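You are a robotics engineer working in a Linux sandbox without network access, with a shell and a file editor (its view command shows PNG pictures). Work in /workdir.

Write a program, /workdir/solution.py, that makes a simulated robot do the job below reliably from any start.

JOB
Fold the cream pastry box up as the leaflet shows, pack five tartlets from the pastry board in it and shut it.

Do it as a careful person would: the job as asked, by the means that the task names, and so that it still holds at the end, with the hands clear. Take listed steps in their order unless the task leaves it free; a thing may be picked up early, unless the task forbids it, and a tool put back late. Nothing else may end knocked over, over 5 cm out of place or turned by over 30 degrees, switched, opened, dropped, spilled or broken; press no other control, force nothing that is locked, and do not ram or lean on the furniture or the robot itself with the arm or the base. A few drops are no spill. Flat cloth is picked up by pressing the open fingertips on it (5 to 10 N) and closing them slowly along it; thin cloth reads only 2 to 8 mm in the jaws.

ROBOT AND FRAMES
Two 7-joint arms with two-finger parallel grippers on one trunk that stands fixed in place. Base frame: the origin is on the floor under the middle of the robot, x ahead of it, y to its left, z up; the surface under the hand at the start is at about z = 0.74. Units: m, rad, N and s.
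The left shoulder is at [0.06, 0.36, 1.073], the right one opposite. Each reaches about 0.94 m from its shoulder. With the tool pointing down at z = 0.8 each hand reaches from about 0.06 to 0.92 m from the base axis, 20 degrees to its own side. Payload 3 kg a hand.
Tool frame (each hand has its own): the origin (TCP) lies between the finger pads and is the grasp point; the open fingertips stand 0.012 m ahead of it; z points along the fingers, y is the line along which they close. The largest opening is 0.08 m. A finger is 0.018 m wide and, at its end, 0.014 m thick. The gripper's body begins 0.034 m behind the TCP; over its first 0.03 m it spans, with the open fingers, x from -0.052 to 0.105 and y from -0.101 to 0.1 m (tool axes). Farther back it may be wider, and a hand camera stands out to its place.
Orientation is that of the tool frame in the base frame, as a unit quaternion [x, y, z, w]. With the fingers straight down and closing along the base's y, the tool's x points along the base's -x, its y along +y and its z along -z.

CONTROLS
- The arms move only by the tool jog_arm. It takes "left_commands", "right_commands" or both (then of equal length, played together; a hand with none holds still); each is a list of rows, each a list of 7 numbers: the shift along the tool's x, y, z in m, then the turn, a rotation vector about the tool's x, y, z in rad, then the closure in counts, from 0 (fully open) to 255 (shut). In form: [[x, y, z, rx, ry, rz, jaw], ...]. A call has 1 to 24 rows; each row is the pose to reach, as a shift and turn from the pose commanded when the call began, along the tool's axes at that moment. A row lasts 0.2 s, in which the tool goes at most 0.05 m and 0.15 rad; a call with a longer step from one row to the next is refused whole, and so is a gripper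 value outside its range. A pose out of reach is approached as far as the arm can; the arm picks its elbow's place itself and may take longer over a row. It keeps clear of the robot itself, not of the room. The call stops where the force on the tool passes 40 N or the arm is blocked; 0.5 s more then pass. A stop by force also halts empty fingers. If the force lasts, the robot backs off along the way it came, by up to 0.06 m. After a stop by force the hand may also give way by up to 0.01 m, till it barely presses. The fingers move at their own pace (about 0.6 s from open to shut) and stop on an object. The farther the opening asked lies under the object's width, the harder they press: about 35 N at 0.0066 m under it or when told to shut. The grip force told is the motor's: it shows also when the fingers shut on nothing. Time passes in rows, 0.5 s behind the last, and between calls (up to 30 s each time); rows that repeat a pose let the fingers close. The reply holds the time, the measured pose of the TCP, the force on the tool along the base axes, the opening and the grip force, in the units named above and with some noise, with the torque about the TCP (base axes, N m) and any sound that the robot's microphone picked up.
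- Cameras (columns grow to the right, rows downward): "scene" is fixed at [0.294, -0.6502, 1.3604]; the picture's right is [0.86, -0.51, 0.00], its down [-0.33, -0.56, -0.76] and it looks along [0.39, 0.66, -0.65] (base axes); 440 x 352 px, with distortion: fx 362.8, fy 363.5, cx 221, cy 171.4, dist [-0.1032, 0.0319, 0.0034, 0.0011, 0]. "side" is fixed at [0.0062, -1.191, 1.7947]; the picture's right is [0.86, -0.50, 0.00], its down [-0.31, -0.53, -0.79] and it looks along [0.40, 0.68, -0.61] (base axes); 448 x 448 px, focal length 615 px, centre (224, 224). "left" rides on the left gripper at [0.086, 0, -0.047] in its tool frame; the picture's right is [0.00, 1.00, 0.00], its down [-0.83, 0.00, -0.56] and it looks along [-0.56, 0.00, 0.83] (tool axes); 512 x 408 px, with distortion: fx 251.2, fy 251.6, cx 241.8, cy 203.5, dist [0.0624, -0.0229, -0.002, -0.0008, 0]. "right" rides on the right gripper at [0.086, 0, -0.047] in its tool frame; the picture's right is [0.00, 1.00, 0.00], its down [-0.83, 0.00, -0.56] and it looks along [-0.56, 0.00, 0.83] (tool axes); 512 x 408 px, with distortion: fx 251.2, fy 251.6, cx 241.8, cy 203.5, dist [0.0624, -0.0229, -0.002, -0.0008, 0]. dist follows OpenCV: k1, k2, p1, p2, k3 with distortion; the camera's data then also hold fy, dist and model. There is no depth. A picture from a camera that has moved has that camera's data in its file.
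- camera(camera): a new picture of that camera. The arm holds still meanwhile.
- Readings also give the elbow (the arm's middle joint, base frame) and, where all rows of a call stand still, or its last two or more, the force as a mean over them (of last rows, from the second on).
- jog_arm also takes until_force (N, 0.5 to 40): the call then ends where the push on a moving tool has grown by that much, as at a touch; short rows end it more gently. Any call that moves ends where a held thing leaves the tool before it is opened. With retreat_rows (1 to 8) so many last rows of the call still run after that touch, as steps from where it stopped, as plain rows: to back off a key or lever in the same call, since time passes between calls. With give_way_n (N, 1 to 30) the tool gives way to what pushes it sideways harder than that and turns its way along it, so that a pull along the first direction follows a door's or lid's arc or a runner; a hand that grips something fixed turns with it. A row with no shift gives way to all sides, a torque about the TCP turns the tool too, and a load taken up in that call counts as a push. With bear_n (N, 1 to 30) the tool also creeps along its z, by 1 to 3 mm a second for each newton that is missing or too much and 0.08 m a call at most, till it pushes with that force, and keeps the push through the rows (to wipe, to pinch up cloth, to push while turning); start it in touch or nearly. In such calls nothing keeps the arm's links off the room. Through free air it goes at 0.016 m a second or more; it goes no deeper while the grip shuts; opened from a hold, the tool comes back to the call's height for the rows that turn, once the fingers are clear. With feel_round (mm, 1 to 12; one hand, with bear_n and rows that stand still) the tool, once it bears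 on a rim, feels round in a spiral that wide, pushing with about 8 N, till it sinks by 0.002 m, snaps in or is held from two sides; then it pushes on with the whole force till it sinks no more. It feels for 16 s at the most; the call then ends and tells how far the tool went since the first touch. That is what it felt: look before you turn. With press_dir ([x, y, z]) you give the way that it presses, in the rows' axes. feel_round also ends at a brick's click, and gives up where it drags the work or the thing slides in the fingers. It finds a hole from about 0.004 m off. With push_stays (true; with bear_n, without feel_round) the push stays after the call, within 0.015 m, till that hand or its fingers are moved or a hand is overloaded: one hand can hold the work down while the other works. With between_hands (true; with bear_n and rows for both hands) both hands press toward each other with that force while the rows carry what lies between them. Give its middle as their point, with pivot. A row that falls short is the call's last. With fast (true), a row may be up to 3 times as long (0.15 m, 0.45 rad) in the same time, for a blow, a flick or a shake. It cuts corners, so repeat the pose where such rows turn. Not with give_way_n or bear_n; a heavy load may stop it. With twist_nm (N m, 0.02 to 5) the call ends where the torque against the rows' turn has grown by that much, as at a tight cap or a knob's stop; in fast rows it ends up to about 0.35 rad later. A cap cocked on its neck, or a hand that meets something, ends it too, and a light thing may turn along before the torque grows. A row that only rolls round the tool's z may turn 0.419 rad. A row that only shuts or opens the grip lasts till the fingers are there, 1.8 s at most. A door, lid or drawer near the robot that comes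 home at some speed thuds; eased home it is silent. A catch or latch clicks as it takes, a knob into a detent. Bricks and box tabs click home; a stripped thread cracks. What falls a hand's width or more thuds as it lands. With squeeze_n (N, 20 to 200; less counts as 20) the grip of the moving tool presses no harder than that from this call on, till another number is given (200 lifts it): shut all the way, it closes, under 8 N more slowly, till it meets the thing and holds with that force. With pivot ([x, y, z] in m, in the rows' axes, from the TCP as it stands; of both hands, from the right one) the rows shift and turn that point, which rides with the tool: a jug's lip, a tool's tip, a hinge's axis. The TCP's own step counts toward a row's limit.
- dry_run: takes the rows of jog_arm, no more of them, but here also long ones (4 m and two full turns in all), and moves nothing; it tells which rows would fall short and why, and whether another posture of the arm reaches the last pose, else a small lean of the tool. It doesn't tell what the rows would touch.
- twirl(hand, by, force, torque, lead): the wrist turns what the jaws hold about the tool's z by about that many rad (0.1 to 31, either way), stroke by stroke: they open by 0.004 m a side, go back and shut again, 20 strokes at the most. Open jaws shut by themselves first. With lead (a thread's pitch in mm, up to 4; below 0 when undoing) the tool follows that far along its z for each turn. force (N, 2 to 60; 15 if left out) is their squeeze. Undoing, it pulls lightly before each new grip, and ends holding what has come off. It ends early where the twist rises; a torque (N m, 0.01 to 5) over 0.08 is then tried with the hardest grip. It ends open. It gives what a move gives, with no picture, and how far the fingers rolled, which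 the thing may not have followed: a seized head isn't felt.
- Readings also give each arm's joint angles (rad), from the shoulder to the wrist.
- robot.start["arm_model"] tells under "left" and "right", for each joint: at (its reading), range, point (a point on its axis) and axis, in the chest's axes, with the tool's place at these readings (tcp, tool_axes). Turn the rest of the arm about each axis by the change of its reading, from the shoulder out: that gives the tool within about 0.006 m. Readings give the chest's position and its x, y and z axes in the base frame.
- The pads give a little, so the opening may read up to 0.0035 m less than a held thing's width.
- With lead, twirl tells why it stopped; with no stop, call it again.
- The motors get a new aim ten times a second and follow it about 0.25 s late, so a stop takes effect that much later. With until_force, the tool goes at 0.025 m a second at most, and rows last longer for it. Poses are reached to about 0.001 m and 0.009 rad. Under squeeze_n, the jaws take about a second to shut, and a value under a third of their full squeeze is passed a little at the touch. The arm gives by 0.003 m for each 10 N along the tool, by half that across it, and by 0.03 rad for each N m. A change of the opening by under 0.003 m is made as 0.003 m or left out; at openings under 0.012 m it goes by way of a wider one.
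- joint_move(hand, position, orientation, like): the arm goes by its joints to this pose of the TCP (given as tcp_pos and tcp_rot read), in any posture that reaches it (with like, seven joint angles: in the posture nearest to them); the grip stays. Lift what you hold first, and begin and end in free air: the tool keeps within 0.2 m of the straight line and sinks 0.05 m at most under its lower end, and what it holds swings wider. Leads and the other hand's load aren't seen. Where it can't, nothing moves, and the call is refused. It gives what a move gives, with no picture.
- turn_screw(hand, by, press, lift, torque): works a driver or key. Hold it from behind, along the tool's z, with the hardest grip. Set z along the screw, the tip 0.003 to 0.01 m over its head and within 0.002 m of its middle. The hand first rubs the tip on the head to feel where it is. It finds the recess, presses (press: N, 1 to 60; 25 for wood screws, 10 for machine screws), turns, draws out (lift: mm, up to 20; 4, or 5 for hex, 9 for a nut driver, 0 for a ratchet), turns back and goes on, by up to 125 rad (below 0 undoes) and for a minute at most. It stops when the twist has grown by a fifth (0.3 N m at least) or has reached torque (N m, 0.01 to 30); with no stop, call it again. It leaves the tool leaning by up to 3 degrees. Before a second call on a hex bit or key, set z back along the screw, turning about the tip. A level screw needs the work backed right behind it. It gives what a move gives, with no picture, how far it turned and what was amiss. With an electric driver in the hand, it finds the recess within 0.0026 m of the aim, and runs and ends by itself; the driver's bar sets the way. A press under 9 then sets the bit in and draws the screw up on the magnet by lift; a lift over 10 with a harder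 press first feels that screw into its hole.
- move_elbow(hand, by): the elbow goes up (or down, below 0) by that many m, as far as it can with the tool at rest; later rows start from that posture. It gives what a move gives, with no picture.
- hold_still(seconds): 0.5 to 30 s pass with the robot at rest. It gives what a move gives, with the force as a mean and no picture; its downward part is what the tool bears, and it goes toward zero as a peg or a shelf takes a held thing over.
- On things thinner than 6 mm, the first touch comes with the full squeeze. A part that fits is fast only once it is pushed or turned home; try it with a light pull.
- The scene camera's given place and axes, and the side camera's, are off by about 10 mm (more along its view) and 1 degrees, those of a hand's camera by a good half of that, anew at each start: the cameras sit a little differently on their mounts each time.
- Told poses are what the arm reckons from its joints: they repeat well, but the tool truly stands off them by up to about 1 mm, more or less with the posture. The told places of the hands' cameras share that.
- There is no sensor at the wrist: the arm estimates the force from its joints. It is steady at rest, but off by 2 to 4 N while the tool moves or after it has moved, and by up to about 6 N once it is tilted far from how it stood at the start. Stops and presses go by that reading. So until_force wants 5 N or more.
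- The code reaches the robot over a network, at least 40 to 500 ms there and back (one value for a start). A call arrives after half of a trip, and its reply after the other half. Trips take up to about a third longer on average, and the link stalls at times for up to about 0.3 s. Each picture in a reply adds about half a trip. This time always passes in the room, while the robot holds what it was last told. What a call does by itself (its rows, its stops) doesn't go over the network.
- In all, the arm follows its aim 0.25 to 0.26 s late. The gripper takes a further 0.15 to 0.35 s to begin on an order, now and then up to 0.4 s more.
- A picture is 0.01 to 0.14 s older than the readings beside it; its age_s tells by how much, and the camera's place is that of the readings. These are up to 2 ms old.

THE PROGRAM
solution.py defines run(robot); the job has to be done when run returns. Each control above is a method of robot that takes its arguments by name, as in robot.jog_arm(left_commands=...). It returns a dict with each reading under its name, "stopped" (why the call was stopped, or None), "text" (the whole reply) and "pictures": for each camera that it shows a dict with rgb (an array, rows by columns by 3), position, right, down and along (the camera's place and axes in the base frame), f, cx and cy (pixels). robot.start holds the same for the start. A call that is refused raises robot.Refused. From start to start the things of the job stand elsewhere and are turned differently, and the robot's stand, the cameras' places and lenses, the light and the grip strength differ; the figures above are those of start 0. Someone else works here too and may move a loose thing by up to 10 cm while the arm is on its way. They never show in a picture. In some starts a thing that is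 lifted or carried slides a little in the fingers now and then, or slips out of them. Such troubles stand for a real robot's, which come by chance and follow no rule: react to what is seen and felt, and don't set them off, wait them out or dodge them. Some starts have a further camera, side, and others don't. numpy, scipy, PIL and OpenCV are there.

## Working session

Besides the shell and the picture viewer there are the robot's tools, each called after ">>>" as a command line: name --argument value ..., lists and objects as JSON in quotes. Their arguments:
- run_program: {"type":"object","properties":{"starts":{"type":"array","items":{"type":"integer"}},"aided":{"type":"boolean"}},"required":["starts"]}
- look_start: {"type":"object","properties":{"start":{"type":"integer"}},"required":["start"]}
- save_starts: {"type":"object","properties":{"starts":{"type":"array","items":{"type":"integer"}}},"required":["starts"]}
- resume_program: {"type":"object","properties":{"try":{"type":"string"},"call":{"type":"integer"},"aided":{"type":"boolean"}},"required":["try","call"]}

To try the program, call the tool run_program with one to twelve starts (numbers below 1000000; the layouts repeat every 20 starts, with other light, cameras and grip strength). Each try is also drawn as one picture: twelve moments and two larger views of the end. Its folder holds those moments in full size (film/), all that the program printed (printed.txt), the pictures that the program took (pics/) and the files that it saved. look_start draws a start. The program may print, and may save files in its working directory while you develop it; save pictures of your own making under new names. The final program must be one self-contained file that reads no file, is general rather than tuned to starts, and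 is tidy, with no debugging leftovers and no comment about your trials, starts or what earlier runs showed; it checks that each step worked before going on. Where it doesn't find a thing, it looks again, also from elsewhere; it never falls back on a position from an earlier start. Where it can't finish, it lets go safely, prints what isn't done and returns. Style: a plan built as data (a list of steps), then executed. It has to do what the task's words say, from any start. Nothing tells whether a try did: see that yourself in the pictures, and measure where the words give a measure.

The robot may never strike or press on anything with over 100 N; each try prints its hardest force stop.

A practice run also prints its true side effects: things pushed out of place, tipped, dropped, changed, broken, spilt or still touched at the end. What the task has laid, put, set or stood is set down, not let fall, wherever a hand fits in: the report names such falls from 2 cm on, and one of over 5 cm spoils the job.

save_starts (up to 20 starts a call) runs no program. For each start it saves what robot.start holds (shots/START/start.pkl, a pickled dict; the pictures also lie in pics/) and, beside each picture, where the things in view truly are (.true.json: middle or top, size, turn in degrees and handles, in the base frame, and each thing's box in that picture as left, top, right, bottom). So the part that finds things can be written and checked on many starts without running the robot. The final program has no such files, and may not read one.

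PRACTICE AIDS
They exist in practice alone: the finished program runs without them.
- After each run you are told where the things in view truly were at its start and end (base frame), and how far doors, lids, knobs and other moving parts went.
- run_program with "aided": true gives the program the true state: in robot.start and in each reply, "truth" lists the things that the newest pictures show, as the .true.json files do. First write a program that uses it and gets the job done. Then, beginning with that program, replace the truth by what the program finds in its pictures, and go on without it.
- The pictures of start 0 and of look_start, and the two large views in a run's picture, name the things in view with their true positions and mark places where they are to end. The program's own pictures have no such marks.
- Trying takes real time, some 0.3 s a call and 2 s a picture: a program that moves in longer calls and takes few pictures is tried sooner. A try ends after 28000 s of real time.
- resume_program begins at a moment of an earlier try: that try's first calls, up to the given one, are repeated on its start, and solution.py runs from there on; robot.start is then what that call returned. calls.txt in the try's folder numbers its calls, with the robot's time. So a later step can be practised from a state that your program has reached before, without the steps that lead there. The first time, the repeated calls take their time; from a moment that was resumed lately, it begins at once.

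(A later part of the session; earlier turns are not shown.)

```bash
cd /workdir && ls && wc -l src/*.py
```

```text
cfg.py
clr.py
d1.py
dev.py
e.py
e2.py
e3.py
e4.py
e5.py
e6.py
e7.py
e8.py
ed.py
f.sh
g.sh
joints.txt
kin.py
lib0.py
mk.py
mk2.py
mt.py
ops.py
pics
runs
shots
show.sh
sim.py
solution.py
src
start0
state.txt
t1.py
tk.py
tmp
tools.py
v1.py
v10.py
v11.py
v12.py
v13.py
v14.py
v15.py
v16.py
v17.py
v18.py
v2.py
v3.py
v4.py
v5.py
v6.py
v7.py
v8.py
v9.py
vt.py
x.py
   66 src/a_base.py
  136 src/b_box.py
  344 src/c_see.py
   76 src/d_table.py
  114 src/e_arms.py
  777 src/f_job.py
   41 src/g_plan.py
 1554 total
```

```bash
cd /workdir && cat src/f_job.py
```

```text
# ---------------------------------------------------------------------------
# The job
# ---------------------------------------------------------------------------

SIGN = {'near': 1, 'far': -1, 'back': 1, 'front': -1}
CAMERA_SIDE = {'left': -Y, 'right': Y}  # in the box's frame: the left hand works from the front, the right from behind
SPOTS = [(42, 40, X), (-42, 40, X), (42, -33, X), (-42, -33, X), (0, 3, Y)]  # in the box: x, y, line of the jaws


class Job:
    """What the robot knows of the scene, and the actions that the plan is made of."""

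    def __init__(self, robot):
        self.robot, self.arms = robot, Arms(robot)
        self.mounts = {hand: Mount() for hand in HANDS}
        self.box = Box(640, -150, 180, 740)
        self.overview, self.edge, self.board, self.home = {}, None, None, None
        self.packed, self.carried = [], None
        self.attempt = 0

    # ----- looking and holding -----

    def move(self, **goals):
        self.arms.play(**{hand: self.arms.route(hand, goal, self.box.table + 120) for hand, goal in goals.items()})

    def move_near(self, **goals):
        """For viewpoints, which need not be met exactly."""
        with suppress(OutOfReach):
            self.move(**goals)

    def parked(self, hand):
        place = (600, 200, 210) if hand == 'left' else (620, -420, 180)
        return Pose(place + Z * self.box.table, leaning(OUTWARD[hand], 0), 80)

    def watching(self, hand):
        """Where a hand's camera overlooks the box."""
        if self.box.folds['back wall'] > 30:
            eye = np.array((-50, -230, 300) if hand == 'left' else (220, 150, 300))
            return gaze(self.box.world(eye), self.box.yaw + bearing(eye), 40)
        y = -110 if hand == 'left' else 215 if self.box.folds['front wall'] > 70 else 100
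        return self.box.pose((0, y, 165), CAMERA_SIDE[hand])

    def picture(self, hand):
        return View(self.robot.camera(camera=hand)['pictures'][hand], self.mounts[hand], self.arms.balls(hand),
                    self.edge and (self.edge, self.box.table))

    def look(self, hands, changed=()):
        """Finds the box with these hands' cameras: from where they are, else from higher up and farther out."""
        for swing in (25, 90, 180):
            views = [self.picture(hand) for hand in hands]
            box = locate(views, self.box, changed, 110 + swing // 2, swing)
            if shown(views, box):
                self.box = box
                return views
            self.move_near(**{hand: shifted(self.arms.aim[hand], 50 * Z + 20 * OUTWARD[hand]) for hand in hands})
        raise Failed('the box is not to be seen')

    def confirm(self, hand):
        """Looks again while the other hand is on the box, which must not have strayed meanwhile."""
        before = self.box
        self.look([hand])
        if self.box.distance(before) > 22:
            raise Failed('the box has moved')

    def inspect(self, changed=()):
        self.move_near(**{hand: self.watching(hand) for hand in HANDS})
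        self.look(HANDS, changed)

    def hold(self, hand, point, lean, press):
        """Pins the card to the table with both open fingertips, aiming press below its face."""
        side = CAMERA_SIDE[hand]
        self.move(**{hand: self.box.pose((*point, 9), side, lean=lean)})
        self.arms.via(hand, [self.box.pose((*point, CARD - press), side, lean=lean)], 3)

    def lift(self, hand):
        self.arms.via(hand, [shifted(self.arms.aim[hand], 22 * Z)], 8)

    def let_go(self):
        """After a mishap: the hands open, unless one carries a tartlet, and draw back along their fingers."""
        self.arms.wait(1)
        for distance in (0, 30, 40):
            paths = {}
            for hand in HANDS:
                self.arms.sync(hand)
                at, axes, gap = self.arms.aim[hand]
                away = -distance * axes[:, 2] * (at[2] < self.box.table + 250)
                paths[hand] = self.arms.line(hand, [Pose(at + away, axes, max(gap, 24))] * 3, 8)
            try:
                self.arms.play(**paths)
            except Failed:
                self.arms.wait(1)
        for hand in HANDS:
            self.arms.sync(hand)

    # ----- getting ready -----

    def survey(self):
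        """Finds the blank, the table's edge and the pastry board from high above."""
        right, left = ((-180, 200), (-320, 100), (-80, 330))[self.attempt % 3]
        self.move(right=gaze((460, right, 1190), 180, 22), left=gaze((480, left, 1170), 180, 24))
        self.overview = {hand: self.picture(hand) for hand in HANDS}
        self.box = locate([self.overview['right']], Box(640, right, 180, self.box.table), reach=240, swing=180)
        if not shown([self.overview['right']], self.box):
            raise Failed('the blank is not to be seen')
        self.measure_room()
        for hand in HANDS:
            self.arms.elbow_out(hand, self.parked(hand))

    def measure_room(self):
        self.edge = find_table_edge(self.overview['right'], self.box.table)
        tartlets = find_tartlets(self.overview['left'], self.box.table + BOARD[2])
        if len(tartlets) < 3:
            raise Failed('the tartlets are not to be seen')
        self.board = find_board(self.overview['left'], np.mean(tartlets, 0), 50)

    def place_before_board(self, x, y, *zones):
        """The place (x, y), moved to the right till the board is out of these zones: (x from, x to, y up to)."""
        rim = np.concatenate([np.linspace(a, b, 30) for a, b in zip(self.board, np.roll(self.board, 1, 0))])
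        limits = [point[1] - front for point in rim for low, high, front in zones if low < point[0] - x < high]
        return np.array([x, min([y, *limits]), self.box.table])

    def over_blank(self):
        self.move_near(right=self.box.pose((0, 110, 230), Y))
        self.look(['right'])

    def feel_table(self):
        """Measures the table's height by touching the blank."""
        self.over_blank()
        self.move(right=self.box.pose((0, 20, 25), Y))
        if not self.arms.touch('right', 45):
            raise Failed('no table is felt')
        self.arms.via('right', [shifted(self.arms.aim['right'], -2 * Z)])
        self.box.table = self.arms.measured('right').at[2] - TIP - CARD
        self.move(right=self.box.pose((0, 110, 230), Y))
        self.confirm('right')

    def lay_square(self):
        """Slides the blank till its front faces the board and its near side overhangs the table's edge."""
        x = np.clip(530, self.edge + 76, self.edge + 120)
        for _ in range(14):
            self.over_blank()
            angle = wrap(180 - self.box.yaw)
            square = abs(angle) < 5
            room = 0 if abs(angle) < 15 and abs(self.box.x - x) < 40 else 50
            goal = self.place_before_board(x, -175, (-105 - room, 105 + room, 210), (-160 - room, 160 + room, 160))
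            way = goal - self.box.origin
            if angle >= 5:  # the near wing is pushed: it must stay within reach, and the lid on the table
                way[0] = max(way[0], 625 - self.box.x, min(self.edge + 170 - self.box.x, 0) * (angle > 15))
            if norm(way) > (9 if square else 30):
                self.drag(way * min(1, 160 / norm(way)))
            elif not square:
                self.swing(np.clip(angle, -32, 32))
            else:
                self.home = self.box.copy()
                return
        raise Failed('the blank does not follow')

    def drag(self, way):
        spot = 110 * Y * (max(self.box.folds['near side'], self.box.folds['far side']) > 55)
        self.hold('right', (spot - 0.12 * way @ self.box.axes)[:2], 20, 4)
        self.arms.via('right', [shifted(self.arms.aim['right'], way / 0.85)], 6)
        self.lift('right')
        self.box.add('x', way[0])
        self.box.add('y', way[1])

    def swing(self, angle):
        """Turns the blank by pushing a wing's edge sideways; beyond the table the finger reaches lower."""
        box, out, pivot = self.box, X * np.sign(angle), np.array([0, -40, 0])
        lean = 4 if angle > -15 else -12

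        def at(reach, height, angle=0):
            point = out * reach + 215 * Y
            beyond = self.edge - box.world(pivot + turn(Z, angle) @ (point - pivot))[0]
            drop = np.interp(beyond, (22, 32), (0, 6))
            pose = box.pose(point + (height - drop) * Z, Y, 80, lean, out, -2.5 - 0.75 * drop, 1)
            return box.turned(pose, pivot, Z, angle)

        self.move(right=at(148, 12))
        self.arms.via('right', [at(147, 1.3), at(132, 1.3)], 3)
        self.arms.play(right=[at(132, 1.3, a) for a in np.linspace(0, angle, int(abs(angle) / 2) + 2)])
        self.arms.via('right', [at(138, 1.3, angle), at(138, 25, angle)], 10)
        box.x, box.y, _ = box.world(pivot - turn(Z, angle) @ pivot)
        box.add('yaw', angle)

    def calibrate(self):
        """Learns how the hand cameras really sit, from views of the blank all round."""
        self.over_blank()
        sights = {'right': (((0, -150, 300), 270, 28), ((110, -60, 320), 345, 28), ((-90, -40, 320), 180, 24)),
                  'left': (((110, 190, 300), 45, 36), ((0, 200, 270), 90, 34), ((-110, 130, 320), 150, 32))}
        views = []
        for hand, eyes in sights.items():
            for eye, azimuth, pitch in eyes:
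                self.move_near(**{hand: gaze(self.box.origin + eye, azimuth, pitch)})
                views.append(self.picture(hand))
            self.move(**{hand: self.parked(hand)})
            self.arms.elbow_out(hand, self.parked(hand))
        if not adjust_mounts(views, self.box):
            for mount in self.mounts.values():
                mount.error[:] = 0
            raise Failed('the views of the blank disagree')
        self.measure_room()

    # ----- sides and ears -----

    def seat(self, at, out, reach, height, give):
        """Sets the right pad against a cut edge till the arm gives by so much. Returns its depth and idle error."""
        idle = self.arms.give('right') @ self.box.axes
        height, depth = height - idle[2], give + 1
        self.arms.via('right', [at(reach + 6, max(height, 0) + 3), at(reach + 5, height),
                                at(reach - depth, height - 1)], 3)
        for _ in range(3):
            missing = give - (self.arms.give('right') @ self.box.axes - idle) @ out
            if abs(missing) < 0.7:
                break
            depth += 1.4 * missing
            self.arms.via('right', [at(reach - depth, height - 1)], 3)
        return depth, idle

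    def on_side(self, out, y, lean, tilt=-2.5):
        """Poses of the right hand's outer pad, by distance from a side's crease and height."""
        box = self.box
        return lambda reach, height: box.pose(out * (96.5 + reach) + y * Y + height * Z, Y, 80, lean, out, tilt, 1)

    def pin_for_side(self, out):
        """The left hand pins the base and is braced against the push from out."""
        self.hold('left', (-6, -40), 22, 12)
        self.arms.via('left', [shifted(self.arms.aim['left'], self.box.axes @ out * 7)], 4)
        self.confirm('right')

    def crack(self, out, give=4.3, top=25):
        """Lifts a side that lies flat on the table by the friction of a pad on its cut edge."""
        at = self.on_side(out, 22, 3)
        self.move(right=at(56, 8))
        depth, idle = self.seat(at, out, 48, (-1.2, -2, 0.8)[self.attempt % 3], give)
        self.arms.via('right', [at(48 * cos(a) - depth - min(1, a / 10), 48 * sin(a) - idle[2])
                                for a in np.linspace(0, top, 7)[1:]])
        held = (self.arms.give('right') @ self.box.axes - idle) @ out > 1.2
        if held:
            self.arms.wait(2)
        self.arms.via('right', [at(54, 48 * sin(top) - 8), at(56, 8)], 10)
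        return held

    def raise_side(self, which):
        """Lifts a side by its cut edge, far enough for a finger to get behind it."""
        out, rest = X * SIGN[which], self.box.folds[f'{which} side']
        self.pin_for_side(out)
        overhangs = self.box.world(out * 144.5)[0] < self.edge - 9 and rest < 5
        at = self.on_side(out, 22, 10, -12 if overhangs else -2.5)
        if overhangs or rest >= 5:
            self.move(right=at(56, 8))
        elif self.crack(out):
            rest = 8
            self.arms.via('right', [at(56, 8)])
        else:
            raise Failed('the pad slid off the edge')
        height = -6 if overhangs else max(2.5, 48 * sin(rest) - 7)
        depth, idle = self.seat(at, out, 48 * cos(rest), height, 4)
        self.arms.via('right', [at(48 * cos(a) - depth * np.clip((60 - a) / 35, 0.25, 1),
                                   height + 48 * (sin(a) - sin(rest)) - idle[2]) for a in np.linspace(rest, 72, 9)[1:]])
        self.arms.wait(3)
        away = shifted(self.arms.aim['right'], self.box.axes @ out * 30)
        self.arms.via('right', [away, shifted(away, 30 * Z), self.watching('right')], 20)
        self.lift('left')

    def fold_side(self, which, end=139):
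        """Folds a side well past upright, since it springs back."""
        out = X * SIGN[which]
        self.hold('left', (0, -108), 18, 10)
        self.confirm('right')
        at, start = self.on_side(out, -20, 20), min(self.box.folds[f'{which} side'] - 3, 60)
        arc = [at(48 * cos(a) + 1.5 - max(0, 60 - a) / 10, 48 * sin(a) - 9) if a <= 90 else at(*on_panel(39, a))
               for a in np.linspace(start, end, int((end - start) / 6))]
        self.move(right=at(52, 48 * sin(start) + 4))
        self.arms.via('right', [at(51, 48 * sin(start) - 11)] + arc, 8)
        self.arms.wait(6)
        self.arms.via('right', [at(39 * cos(end) + 8, 39 * sin(end) + 10), at(4, 50), at(22, 62)], 12)
        self.move(right=self.watching('right'))
        self.lift('left')

    def fold_ear(self, which, end_of_box, end):
        """The outer finger sweeps an ear round; then the jaws press it toward its side wall."""
        hand, holder = ('right', 'left') if end_of_box == 'back' else HANDS
        out, side = X * SIGN[which], Y * SIGN[end_of_box]
        lean = 8 if (hand, which) == ('left', 'far') else 0
        self.hold(holder, *(((0, -108), 18, 10) if holder == 'left' else ((0, 110), 15, 7)))
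        self.confirm(hand)
        box = self.box

        def at(x, y, gap=60, pad=1, height=18):
            return box.pose(out * x + side * y + Z * height, side, gap, lean, out, 0, pad)

        def face(angle, reach):
            return np.array([98 - reach * sin(angle) + 1.5 * cos(angle), 79.7 + reach * cos(angle) + 1.5 * sin(angle)])

        def sweep(angle):
            return at(*face(angle, 42 + angle / 15)) if angle <= 90 else at(*face(angle, 34) - (14, 0))

        def press(angle, room):
            x, y = face(angle, np.interp(angle, (90, 135), (32, 41))) + (min(1.5, room / 4 - 1.5), 0)
            return at(x, y, 98 - x + room, -1)

        end += 2 * self.attempt
        self.move(**{hand: at(114, 121.7, height=40)})
        self.arms.via(hand, [at(114, 121.7)] + [sweep(a) for a in (*range(0, 121, 15), 132)], 9)
< truncated lines 307-485 >
...self.arms.via('right', way, 8)
        self.arms.via('left', [holder(height) for height in range(19, -3, -3)], 8)
        self.arms.via('right', arc, 8)
        self.arms.wait(dwell)
        self.arms.via('right', off, 12)
        self.arms.via('left', [holder(42)], 8)

    def fold_wing(self, which):
        out, end = X * SIGN[which], 162 + 2 * self.attempt

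        def at(reach, height, tilt=0):
            return self.box.pose(out * (92 + reach) + 226 * Y + height * Z, Y, 80, 12, out, tilt, 1)

        def under(angle):
            tilt = 24 * np.clip((85 - angle) / 50, 0, 1)
            return at(40 * cos(angle) + 1.5 * sin(angle) - 8 * sin(tilt) - tilt / 10,
                      1.5 + 40 * sin(angle) - 8 * cos(tilt), -tilt)

        self.fold_on_lid((-18 * SIGN[which], 156), at(58, 30, -24), [at(50, 8, -24), under(19)],
                         [under(a) for a in range(25, 91, 5)] + [at(*on_panel(31, a)) for a in np.linspace(98, end, 9)],
                         [at(31 * cos(end) + 8, 31 * sin(end) + 10), at(4, 42), at(22, 54)], 6)

    def fold_flap(self):
        """Creases the flap only so far that it stays springy: its spring is what holds the lid shut."""
        def at(reach, height):
            return self.box.corner((-20, 260 + reach, height), Y, 12, 24)

        def under(angle):
            if angle > 66:
                return at(*on_panel(31, angle))
            return at(40 * cos(angle) + 1.5 * sin(angle) - 4 - min(80 - angle, 45) / 12, 40 * sin(angle) - 7.5)

        self.fold_on_lid((20, 176), at(54, 50), [at(52, 13), under(30)],
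                         [under(a) for a in np.linspace(36, 100 + 3 * self.attempt, 12)], [at(25, 35), at(35, 60)], 4)

    # ----- packing -----

    def tartlets(self, view):
        """Feet of the tartlets in this view: those in the box, in its frame, and the others."""
        inside, outside, table = [], [], self.box.table
        for foot in find_tartlets(view, table + BOARD[2]):
            pixel = view.pixels(foot + Z * TARTLET_HEIGHT)
            on_floor, on_table = (view.ground(pixel, table + level + TARTLET_HEIGHT) - Z * TARTLET_HEIGHT
                                  for level in (CARD, 0))
            if np.all(np.abs(self.box.local(on_floor)[:2]) < (90, 66)):
                inside.append(self.box.local(on_floor) * (1, 1, 0))
            else:
                on_board = cv2.pointPolygonTest(np.float32(self.board[:, :2]), foot[:2].tolist(), False) > 0
                outside.append(foot if on_board else on_table)
        return inside, outside

    def count_packed(self):
        self.move_near(left=gaze(self.box.world((20, -45, 235)), self.box.yaw - 90, 25),
                       right=self.box.pose((0, 290, 170), Y))
        self.packed = self.tartlets(self.look(['left'])[0])[0]

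    def holds_tartlet(self):
        return self.arms.now['left_gripper_force'] > 0.8

    def grasp_for(self, foot, others):
        """The left hand round a tartlet's rim: clear of the others, and leaned if it is far away."""
        def room(azimuth):
            return min([45] + [norm(foot + reach * heading(azimuth + 90) - other)
                               for other in others for reach in (-40, 40) if norm(other - foot) > 20])

        back = (SHOULDERS['left'] - foot) * (1, 1, 0)
        lean = np.clip((norm(back) - 780) / 3, 0, 30)
        side = heading(max((bearing(back) + angle for angle in (0, -30, 30, -60, -90, -120)), key=room))
        axes = turn(np.cross(Z, back) / norm(back), lean) @ leaning(side, 0)
        return Pose(foot + Z * (17 + 5 * sin(lean)), axes, 66)

    def reach_tartlet(self):
        """Comes down over the nearest tartlet in stages, and starts anew whenever that has moved."""
        aside = ((0, 0), (-60, -90), (40, 70))[self.attempt % 3]
        self.move_near(left=gaze(self.board.mean(0) + (aside[0], 100 + aside[1], 370), 90, 20))
        view = self.picture('left')
        self.board = find_board(view, self.board.mean(0), 110)
        target, grasp, height = SHOULDERS['left'], None, None
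        for _ in range(8):
            loose_ones = self.tartlets(view)[1]
            if not loose_ones:
                break
            foot = min(loose_ones, key=lambda foot: norm(foot - target))
            if height == 28 and norm(foot - target) < 8:
                return grasp
            height = 28 if height == 100 and norm(foot - target) < 15 else 100
            target, grasp = foot, self.grasp_for(foot, loose_ones)
            hover = shifted(grasp, -height * grasp.axes[:, 2])
            self.arms.play(left=self.arms.route('left', hover, hover.at[2]))
            view = self.picture('left')
        raise Failed('no tartlet is to be seen')

    def fetch_tartlet(self):
        """Takes a tartlet lightly by its rim and brings it, low over the table, to the front of the box."""
        grasp = self.reach_tartlet()
        self.arms.via('left', [grasp], 15)
        self.arms.via('left', [grasp._replace(gap=44)] * 5)
        self.carried = grasp._replace(gap=44)
        self.arms.via('left', [shifted(self.carried, 12 * Z)], 5)
        if self.holds_tartlet():
            self.arms.via('left', [shifted(self.carried, 26 * Z), self.box.pose((0, -125, 43), -Y, 44),
                                   self.box.pose((0, -105, 65), -Y, 44)], 25)

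    def free_spot(self):
        """Where the next tartlet goes, and how the jaws lie there."""
        def room(spot):
            middle, jaws = np.array([*spot[:2], 0]), spot[2]
            return min([norm(middle + reach * jaws - other) - size for other in self.packed
                        for reach, size in ((0, 50), (33, 35), (-33, 35))], default=50)

        anywhere = ([(x, y, X) for x in range(-42, 43, 3) for y in range(-33, 41, 3)]
                    + [(x, y, Y) for x in range(-57, 58, 3) for y in range(-12, 22, 3)])
        return next((spot for spot in SPOTS if room(spot) > 2), None) or max(anywhere, key=room)

    def pack(self, count):
        """Brings the number of tartlets in the box up to count."""
        if self.attempt and not self.carried or count == 1:
            self.count_packed()
        if len(self.packed) >= count:
            return
        if not self.carried:
            self.fetch_tartlet()
        x, y, jaws = self.free_spot()
        slant = norm(self.carried.axes[:2, 2])

        def at(height, gap=44):
            return self.box.pose((x, y, 9 + 12 * slant + height), np.cross(jaws, Z), gap, 0, jaws)

        if self.holds_tartlet():
            self.arms.via('left', [at(56)], 25)
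            self.look(['right'])
        if not self.holds_tartlet():
            self.carried = None
            raise Failed('the tartlet is not in the fingers')
        self.arms.via('left', [at(56), at(10), at(3), at(0)], 12)
        self.carried = None
        self.arms.via('left', [at(0, 52)] * 4 + [at(20, 52), at(100, 52)], 25)
        self.count_packed()
        if len(self.packed) < count:
            raise Failed('the tartlet is not in the box')

    # ----- shutting -----

    def astride(self, lid, y=78, z=38):
        """The right hand with one fingertip behind the back wall and the other on the lid."""
        tilt = 90 - lid + np.degrees(np.arcsin(((49.5 - z) * sin(lid) + 1.5 + (74 - y) * cos(lid)) / 80))
        return self.box.pose((0, y, z), X, 80, 0, Y, -tilt, 1)

    def steady(self, height, y=0):
        """The left fingertips on the front wall's top, the hand leaned out of the lid's way."""
        return self.box.pose((0, y - 70.5 + PAD * cos(48), height), -Y, lean=48)

    def lay_lid_back(self):
        """Pushes a lid that has sprung up halfway back by its flap, and presses it flat again."""
        back, lid = self.box.folds['back wall'], self.box.folds['lid']

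        def at(point):
            return self.behind_lid(point - 2 * PAD * Y, 0)

        def at_flap(total, before=0):
            wall = max(total - lid, 0)
            tip = on_lid(wall, total - wall, 138, 0) + 40 * (Y * cos(total + 55) + Z * sin(total + 55))
            return at(tip - before * Y - np.interp(total, (20, 50), (24, 16)) * Z)

        self.arms.play(left=self.arms.route('left', self.steady(60), self.box.table + 120),
                       right=self.arms.route('right', at_flap(back + lid, 35), self.box.table + 250))
        self.arms.via('left', [self.steady(44)], 3)
        self.arms.via('right', [at_flap(total) for total in np.linspace(back + lid, 25, 14)], 20)
        self.arms.via('right', [at(on_lid(0, lid, 126, -CARD / 2)) for lid in (22, 14, 7, 3, 0.5)], 15)
        self.arms.wait(4)
        self.arms.via('right', [at(on_lid(0, lid, 120, -CARD / 2)) for lid in (8, 20, 40)], 25)
        self.arms.via('left', [self.steady(60), self.steady(75, -60)], 12)

    def bring_lid_over(self):
        """The left hand pins the box by its front wall while the right brings the lid over till its wings are in."""
        bend, inward, steady = self.box.folds['lid'], Y * sin(32) + Z * cos(32), self.steady

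        def under(back, depth):
            return self.behind_lid(on_lid(back - 0.75 * bend, bend, 139.5) - depth * inward, 32, -18)

        def over(*way):
            return [self.behind_lid(on_lid(90, lid, reach), 28, -18) for lid, reach in way]

        self.move(left=steady(60), right=self.behind_lid(325 * Y + 60 * Z, 32, -18))
        self.arms.via('left', [steady(44)], 3)
        self.arms.via('right', [self.behind_lid(320 * Y + 16 * Z, 32, -18), under(9, 14)], 10)
        self.arms.via('right', [under(back, 16 - (back - 9) / 12) for back in range(13, 59, 5)]
                      + [self.behind_lid(on_lid(back - 0.75 * bend, bend, 124), 30, -18) for back in range(66, 91, 6)],
                      20)
        self.arms.via('right', over((10, 116), (17, 110), (24, 105), (30, 102), (34, 102), (38, 102), (42, 102)), 12)
        self.arms.via('left', [steady(54), steady(58, -20), steady(75, -80)], 12)
        self.arms.via('right', over((46, 102), (50, 102), (56, 101), (62, 99)), 6)
        self.box.folds.update({'back wall': 88, 'lid': 65})

    def straddle_hinge(self):
        """The left hand keeps the lid down while the right one turns to hold both lid and back wall."""
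        def on_top(rise, y=0):
            return self.box.pose(on_lid(90, 63, 127) + (28, y + PAD * cos(36), rise), -Y, lean=36)

        self.arms.via('left', [on_top(22, -95), on_top(14, -10)], 25)
        self.arms.via('left', [on_top(6), on_top(-1.5)], 4)
        off, goal, back = shifted(self.arms.aim['right'], 14 * Z), self.astride(63), self.box.axes @ Y
        self.arms.via('right', [off, shifted(off, 100 * back), shifted(goal, 32 * back + 18 * Z)], 20)
        self.arms.via('right', [shifted(goal, 8 * back + 5 * Z), goal], 5)
        self.arms.via('left', [on_top(15)], 4)
        self.arms.via('left', [on_top(20, -80), self.box.pose((0, -170, 120), -Y, lean=15)])
        self.confirm('left')
        self.arms.via('right', [self.astride(63)], 4)

    def tuck_flap(self):
        """The left hand bends the flap in behind the front wall while the right lowers the lid."""
        def at(point):
            return self.box.corner(point + 18 * X, -Y, 80, 40)

        rest = on_flap(63, self.box.folds['flap'], 28)
        self.arms.via('left', [at(rest - 45 * Y + 10 * Z)], 20)
        self.arms.via('left', [at(rest - 10 * Y + 8 * Z)]
                      + [at(on_flap(63.5, angle - 63.5, 28) + 2 * Y) for angle in (118, 130, 142, 154, 160)], 9)
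        for lid, y, z in ((66, -59.5, 79), (68, -59, 74), (70, -58.5, 69), (72, -58.5, 66), (74, -58.5, 65),
                          (76, -58.5, 65), (78, -59.5, 65)):
            self.arms.play(left=self.arms.line('left', [at(y * Y + z * Z)], 3),
                           right=self.arms.line('right', [self.astride(lid)], 3))
        self.arms.via('left', [at(-75 * Y + 70 * Z), at(-120 * Y + 90 * Z)], 8)

    def press_lid(self):
        for lid in (81, 84, 87, 89, 90.5):
            self.arms.via('right', [self.astride(lid)], 4)
        self.arms.wait(6)
        self.arms.via('right', [self.astride(85), self.astride(70), self.astride(60, 90, 60),
                                self.box.pose((0, 130, 150), X, 80, 0, Y, -20, 1)], 10)
        self.arms.wait(4)

    def shut(self):
        if self.box.folds['back wall'] + self.box.folds['lid'] > 160:
            self.move(right=self.astride(65, 88, 55))
            self.arms.via('right', [self.astride(70)], 4)
            return self.press_lid()
        if self.box.folds['back wall'] + self.box.folds['lid'] > 35:
            self.lay_lid_back()
            self.box.folds.update({'back wall': 5, 'lid': 5})
            self.inspect(['back wall', 'lid', 'flap'])
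        self.bring_lid_over()
        self.straddle_hinge()
        self.tuck_flap()
        self.press_lid()

    # ----- carrying out a step -----

    def put_back(self):
        """Brings the box back to its working place if it has strayed from there."""
        if self.home and self.box.distance(self.home) > 45:
            if self.box.is_tray:
                self.carry_tray(self.home.x - self.edge)
            else:
                self.lay_square()
                self.inspect()

    def carry_out(self, step):
        """Does a step and checks it, as often as it allows. Tells whether it is done."""
        middles = {name: sum(span) / 2 / len(names.split(' + '))
                   for names, span in step.rests.items() for name in names.split(' + ')}
        for self.attempt in range(step.tries):
            try:
                if self.attempt and step.rests:
                    self.inspect(list(middles))
                if not self.carried:
                    self.put_back()
                step.action(self, *step.arguments)
                if not step.rests:
                    return True
                self.box.folds.update(middles)
                self.inspect(list(middles))
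                angles = {names: sum(self.box.folds[name] for name in names.split(' + ')) for names in step.rests}
                wrong = [f'the {names} rests at {angles[names]:.0f} degrees'
                         for names, (low, high) in step.rests.items() if not low <= angles[names] <= high]
                if not wrong:
                    return True
                print(f'{step.name}: {", ".join(wrong)}')
            except (Failed, self.robot.Refused) as trouble:
                print(f'{step.name}: {trouble}')
                self.let_go()
        return False

    def stand_clear(self):
        """Sets down what the left hand still carries, and takes both hands away."""
        try:
            if self.carried:
                self.move(left=self.carried)
                self.arms.via('left', [self.carried._replace(gap=66)] * 4)
            self.move(**{hand: self.parked(hand) for hand in HANDS})
        except (Failed, self.robot.Refused) as trouble:
            print(f'standing clear: {trouble}')
            self.let_go()
```

```bash
cd /workdir && sed -n 305,490p src/f_job.py
```

```text
        self.move(**{hand: at(114, 121.7, height=40)})
        self.arms.via(hand, [at(114, 121.7)] + [sweep(a) for a in (*range(0, 121, 15), 132)], 9)
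        self.arms.wait(1.5)
        self.arms.via(hand, [at(52, 85), at(45, 112), at(66, 122, 54, -1), at(66, 100, 54, -1)], 25)
        self.arms.via(hand, [press(*v) for v in ((90, 22), (105, 20), (120, 17), (135, 12), (145, 6), (end, 0),
                                                 (end, 0))], 9)
        self.arms.wait(6)
        self.arms.via(hand, [press(*v) for v in ((145, 8), (130, 14), (110, 20), (90, 22), (78, 22))]
                      + [shifted(press(78, 22), 55 * Z)], 15)
        self.move_near(**{hand: self.watching(hand)})
        self.lift(holder)

    # ----- the double front wall -----

    def fold_front(self):
        """The right hand holds the far side; the left raises the front wall and rolls the inner wall over it."""
        held, start = self.box.copy(), np.clip(self.box.folds['far side'], 70, 90)

        def grip(angle, up=0, gap=0, reach=27):
            point = (up ** 2 / 386 - 96.5 - reach * cos(angle), 45, 1.5 + reach * sin(angle) + up)
            return held.pose(point, Y, gap, 20, -X, angle - 90)

        self.move(right=grip(start, 0, 44, 70))
        self.arms.via('right', [grip(start, 0, gap) for gap in (44, 30, 20, 12, 0, 0, 0)], 15)
        if self.box.curl > 75:
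            self.arms.via('right', [grip(90)], 10)
            self.catch_inner_wall()
        else:
            self.raise_front(grip, start)
            shift = min(70, -110 - held.y)
            held.add('y', shift)
            self.box.add('y', shift)
            self.home = held
            self.arms.play(right=self.arms.line('right', [grip(74)], 12),
                           left=self.arms.line('left', [self.box.pose((0, -150, 150), -Y)], 20))
            self.look(['left'], ['front wall'])
            if self.box.folds['front wall'] < 25:
                raise Failed('the front wall stayed down')
            self.roll_inner_wall(grip)
        self.squeeze_double_wall()
        self.arms.via('right', [grip(90, 0, 30)] * 3 + [grip(90, 0, 30, 80)], 20)

    def raise_front(self, grip, start):
        """Tips the box sideways to get the left fingers under the front flap, which they then swing up."""
        def at(y, z):
            return self.box.corner((-62, y, z), -Y, 12, 22)

        self.arms.play(right=[grip(start + (90 - start) * k, 50 * k) for k in np.arange(1, 7) / 6],
                       left=self.arms.route('left', at(-188, 60), self.box.table + 120))
        self.arms.via('left', [at(-186, 26), at(-170.5, 26)], 10)
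        shares = np.arange(1, 9) / 8
        self.arms.play(right=[grip(90 - 16 * k, 50 * (1 - k)) for k in shares],
                       left=[at(-170.5 + 13 * k ** 1.6, 26 + 4 * k) for k in shares])
        self.arms.via('left', [at(-74 - (89 - a / 18) * cos(a) - 1.5 * sin(a), 1.5 + (89 - a / 18) * sin(a))
                               for a in (24, 28, 32, 36, 42, 48, 56, 64, 72, 80, 86)], 12)
        self.arms.wait(3)
        self.arms.via('left', [at(-125, 72), at(-170, 72), at(-175, 110)], 12)

    def across_front(self, y, z, gap, tilt=0):
        """The left hand with its jaws across the front wall and its inner pad at y and z."""
        return self.box.pose((53, y, z), X, gap, 0, Y, tilt, 1)

    def roll_inner_wall(self, grip):
        """The back of the left hand's inner finger pushes the front wall upright and rolls the flap over the ears."""
        def behind(y, z, tilt, gap=12):
            return self.across_front(y - 14 * cos(tilt), z - 14 * sin(tilt), gap, tilt)

        self.move(left=behind(-168, 48, 22))
        self.arms.via('left', [behind(y, z, 22) for y, z in ((-155, 50), (-140, 62), (-125, 74), (-108, 84))], 8)
        self.arms.play(right=self.arms.line('right', [grip(90)], 10),
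                       left=[behind(-108 + 3 * k, 84 + k, 22) for k in (1, 2, 3)])
        for top, tilt in ((0, 22), (20, 18), (40, 12), (60, 6), (80, 0)):
            self.arms.via('left', [behind(*on_inner_wall(top, 0, 36), tilt, 12 + max(0, top - 20) / 2)], 6)

    def catch_inner_wall(self):
        """Takes a rolled wall that has sprung open: the outer finger sets it upright, the inner comes down on it."""
        def at(y, z, gap, tilt):
            return self.across_front(y + gap * cos(tilt), z + gap * sin(tilt), gap, tilt)

        self.move(left=at(-128, 60, 80, 32))
        self.arms.via('left', [at(-124, 26, 80, 32), at(-100, 30, 80, 32), at(-79, 34, 80, 32)], 8)
        for gap, tilt in ((70, 30), (58, 26), (48, 18), (42, 10)):
            self.arms.via('left', [at(-77.5, 44 - tilt / 3, gap, tilt)] * 2, 6)

    def squeeze_double_wall(self):
        """The left jaws fold the inner wall down against the front wall, and bite again where they stall."""
        def through(*points):
            for point in points:
                self.arms.via('left', [self.across_front(*point)] * 2, 4)

        for inner in (10, 25, 40, 55):
            y, z = on_inner_wall(90, inner, 36) - (6 if inner < 20 else 0, 0)
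            self.arms.via('left', [self.across_front(y, z, y + 76.5)] * 2, 5)
        through((-49, 12, 27), (-52, 8, 24), (-57, 8, 19), (-62, 9, 13), (-66, 10, 8))
        for _ in range(6):
            through((-70.5, 10, 0), (-70.5, 10, 0))
            if self.arms.measured('left').gap < 10.4:
                break
            through((-66.5, 9, 8), (-66.5, 11, 8))
        through((-66.5, 9, 8), (-65.5, 8, 10), (-64, 8, 13), (-56, 10, 29))
        self.arms.via('left', [self.across_front(-56, 80, 29)], 20)

    def press_tabs(self):
        """Presses on the wall's top till the tabs have clicked into their slots."""
        def at(height):
            return self.box.pose((0, -69, height), -Y)

        self.move(left=at(58))
        self.arms.via('left', [at(42 - self.attempt)], 2)
        self.arms.via('left', [at(60), at(100)], 10)
        if self.arms.clicks < 2 and self.attempt < 2:
            raise Failed('the tabs have not clicked')

    # ----- the lid -----

    def on_wall(self, gap=0, height=24):
        """The left hand astride the near side wall."""
        return self.box.pose((96.5, -33, height), -Y, gap, 30)

    def take_wall(self):
        self.move(left=self.on_wall(36, 72))
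        self.arms.via('left', [self.on_wall(gap) for gap in (36, 20, 12, 0, 0, 0)], 15)
        if not 0.8 < self.arms.measured('left').gap < 6:
            raise Failed('the side wall is not in the jaws')

    def leave_wall(self):
        away = [self.box.pose((96.5, y, z), -Y, 24, 30) for y, z in ((-52, 60), (-80, 70), (-160, 110))]
        self.arms.via('left', [self.on_wall(24, 22)] * 4 + away, 20)

    def carry_tray(self, margin):
        """Moves the tray to where both hands reach its lid, with its middle at least margin from the table's edge."""
        goal = self.place_before_board(max(582, self.edge + margin), -85, (-115, 115, 93), (-160, -70, 150))
        self.home = Box(*goal[:2], 180, self.box.table, self.box.folds)
        if self.box.distance(self.home) < 20:
            return
        self.take_wall()
        self.arms.via('left', [self.on_wall(0, 28)])
        self.box = self.home.copy()
        self.arms.via('left', [self.on_wall(0, 28), self.on_wall()], 12)
        self.leave_wall()
        self.inspect()
        if self.box.distance(self.home) > 30:
            raise Failed('the tray is not in its place')

    def behind_lid(self, point, lean=28, x=0):
        return self.box.corner(point + x * X, Y, 80, lean)

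    def crease_lid(self):
        """Raises back wall and lid, creases both, and lays them back; the lid then floats above the table."""
        self.take_wall()
        tipped = [self.box.turned(self.on_wall(), -75.5 * Y, X, angle) for angle in range(10)]
        inward, length = Y * sin(28) + Z * cos(28), 178
        under = on_lid(9, 0, length) - 24 * inward
        self.arms.play(left=tipped[1::2], right=self.arms.route(
            'right', self.behind_lid(under * Y + 35 * Y + 40 * Z), self.box.table + 120))
        self.arms.via('right', [self.behind_lid(under + 30 * Y), self.behind_lid(under)], 8)
        self.arms.play(left=tipped[8::-1] + [self.on_wall(0, 22), self.on_wall(0, 20)])
        up = ([on_lid(back, 0, length) - (24 - (back - 9) / 5) * inward for back in range(12, 63, 5)]
              + [on_lid(back, 0, length - 14) for back in range(66, 91, 6)]
              + [on_lid(90, lid, length - 14) for lid in np.linspace(8, 40 + 4 * self.attempt, 6)])
        self.arms.via('right', [self.behind_lid(point) for point in up], 20)
        self.arms.wait(2)

        def before(back, lid):
            return self.behind_lid(on_lid(back, lid, 160, -CARD / 2) - 2 * PAD * Y, 0)

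        self.arms.via('right', [self.behind_lid(on_lid(*v, 164)) for v in ((90, 25), (75, 20), (55, 18), (40, 18))]
                      + [self.behind_lid(np.array(p), 0) for p in ((0, 225, 240), (0, 90, 255))] + [before(62, 22)], 35)
        self.arms.via('right', [before(*v) for v in ((52, 18), (42, 15), (32, 12), (22, 9), (12, 6), (4, 4), (0, 2),
                                                     (0, 0.5))], 30)
        self.arms.wait(3)
        self.arms.via('right', [before(*v) for v in ((0, 6), (6, 14), (10, 24))], 30)
        self.leave_wall()

    def fold_on_lid(self, spot, start, way, arc, off, dwell):
        """The right hand gets under a panel of the floating lid, the left presses the lid flat, the right folds."""
        def holder(height):
            return self.box.pose((*spot, height), -Y, lean=22)

        self.move(left=holder(42), right=start)
        self.arms.via('right', way, 8)
        self.arms.via('left', [holder(height) for height in range(19, -3, -3)], 8)
        self.arms.via('right', arc, 8)
        self.arms.wait(dwell)
        self.arms.via('right', off, 12)
        self.arms.via('left', [holder(42)], 8)
```

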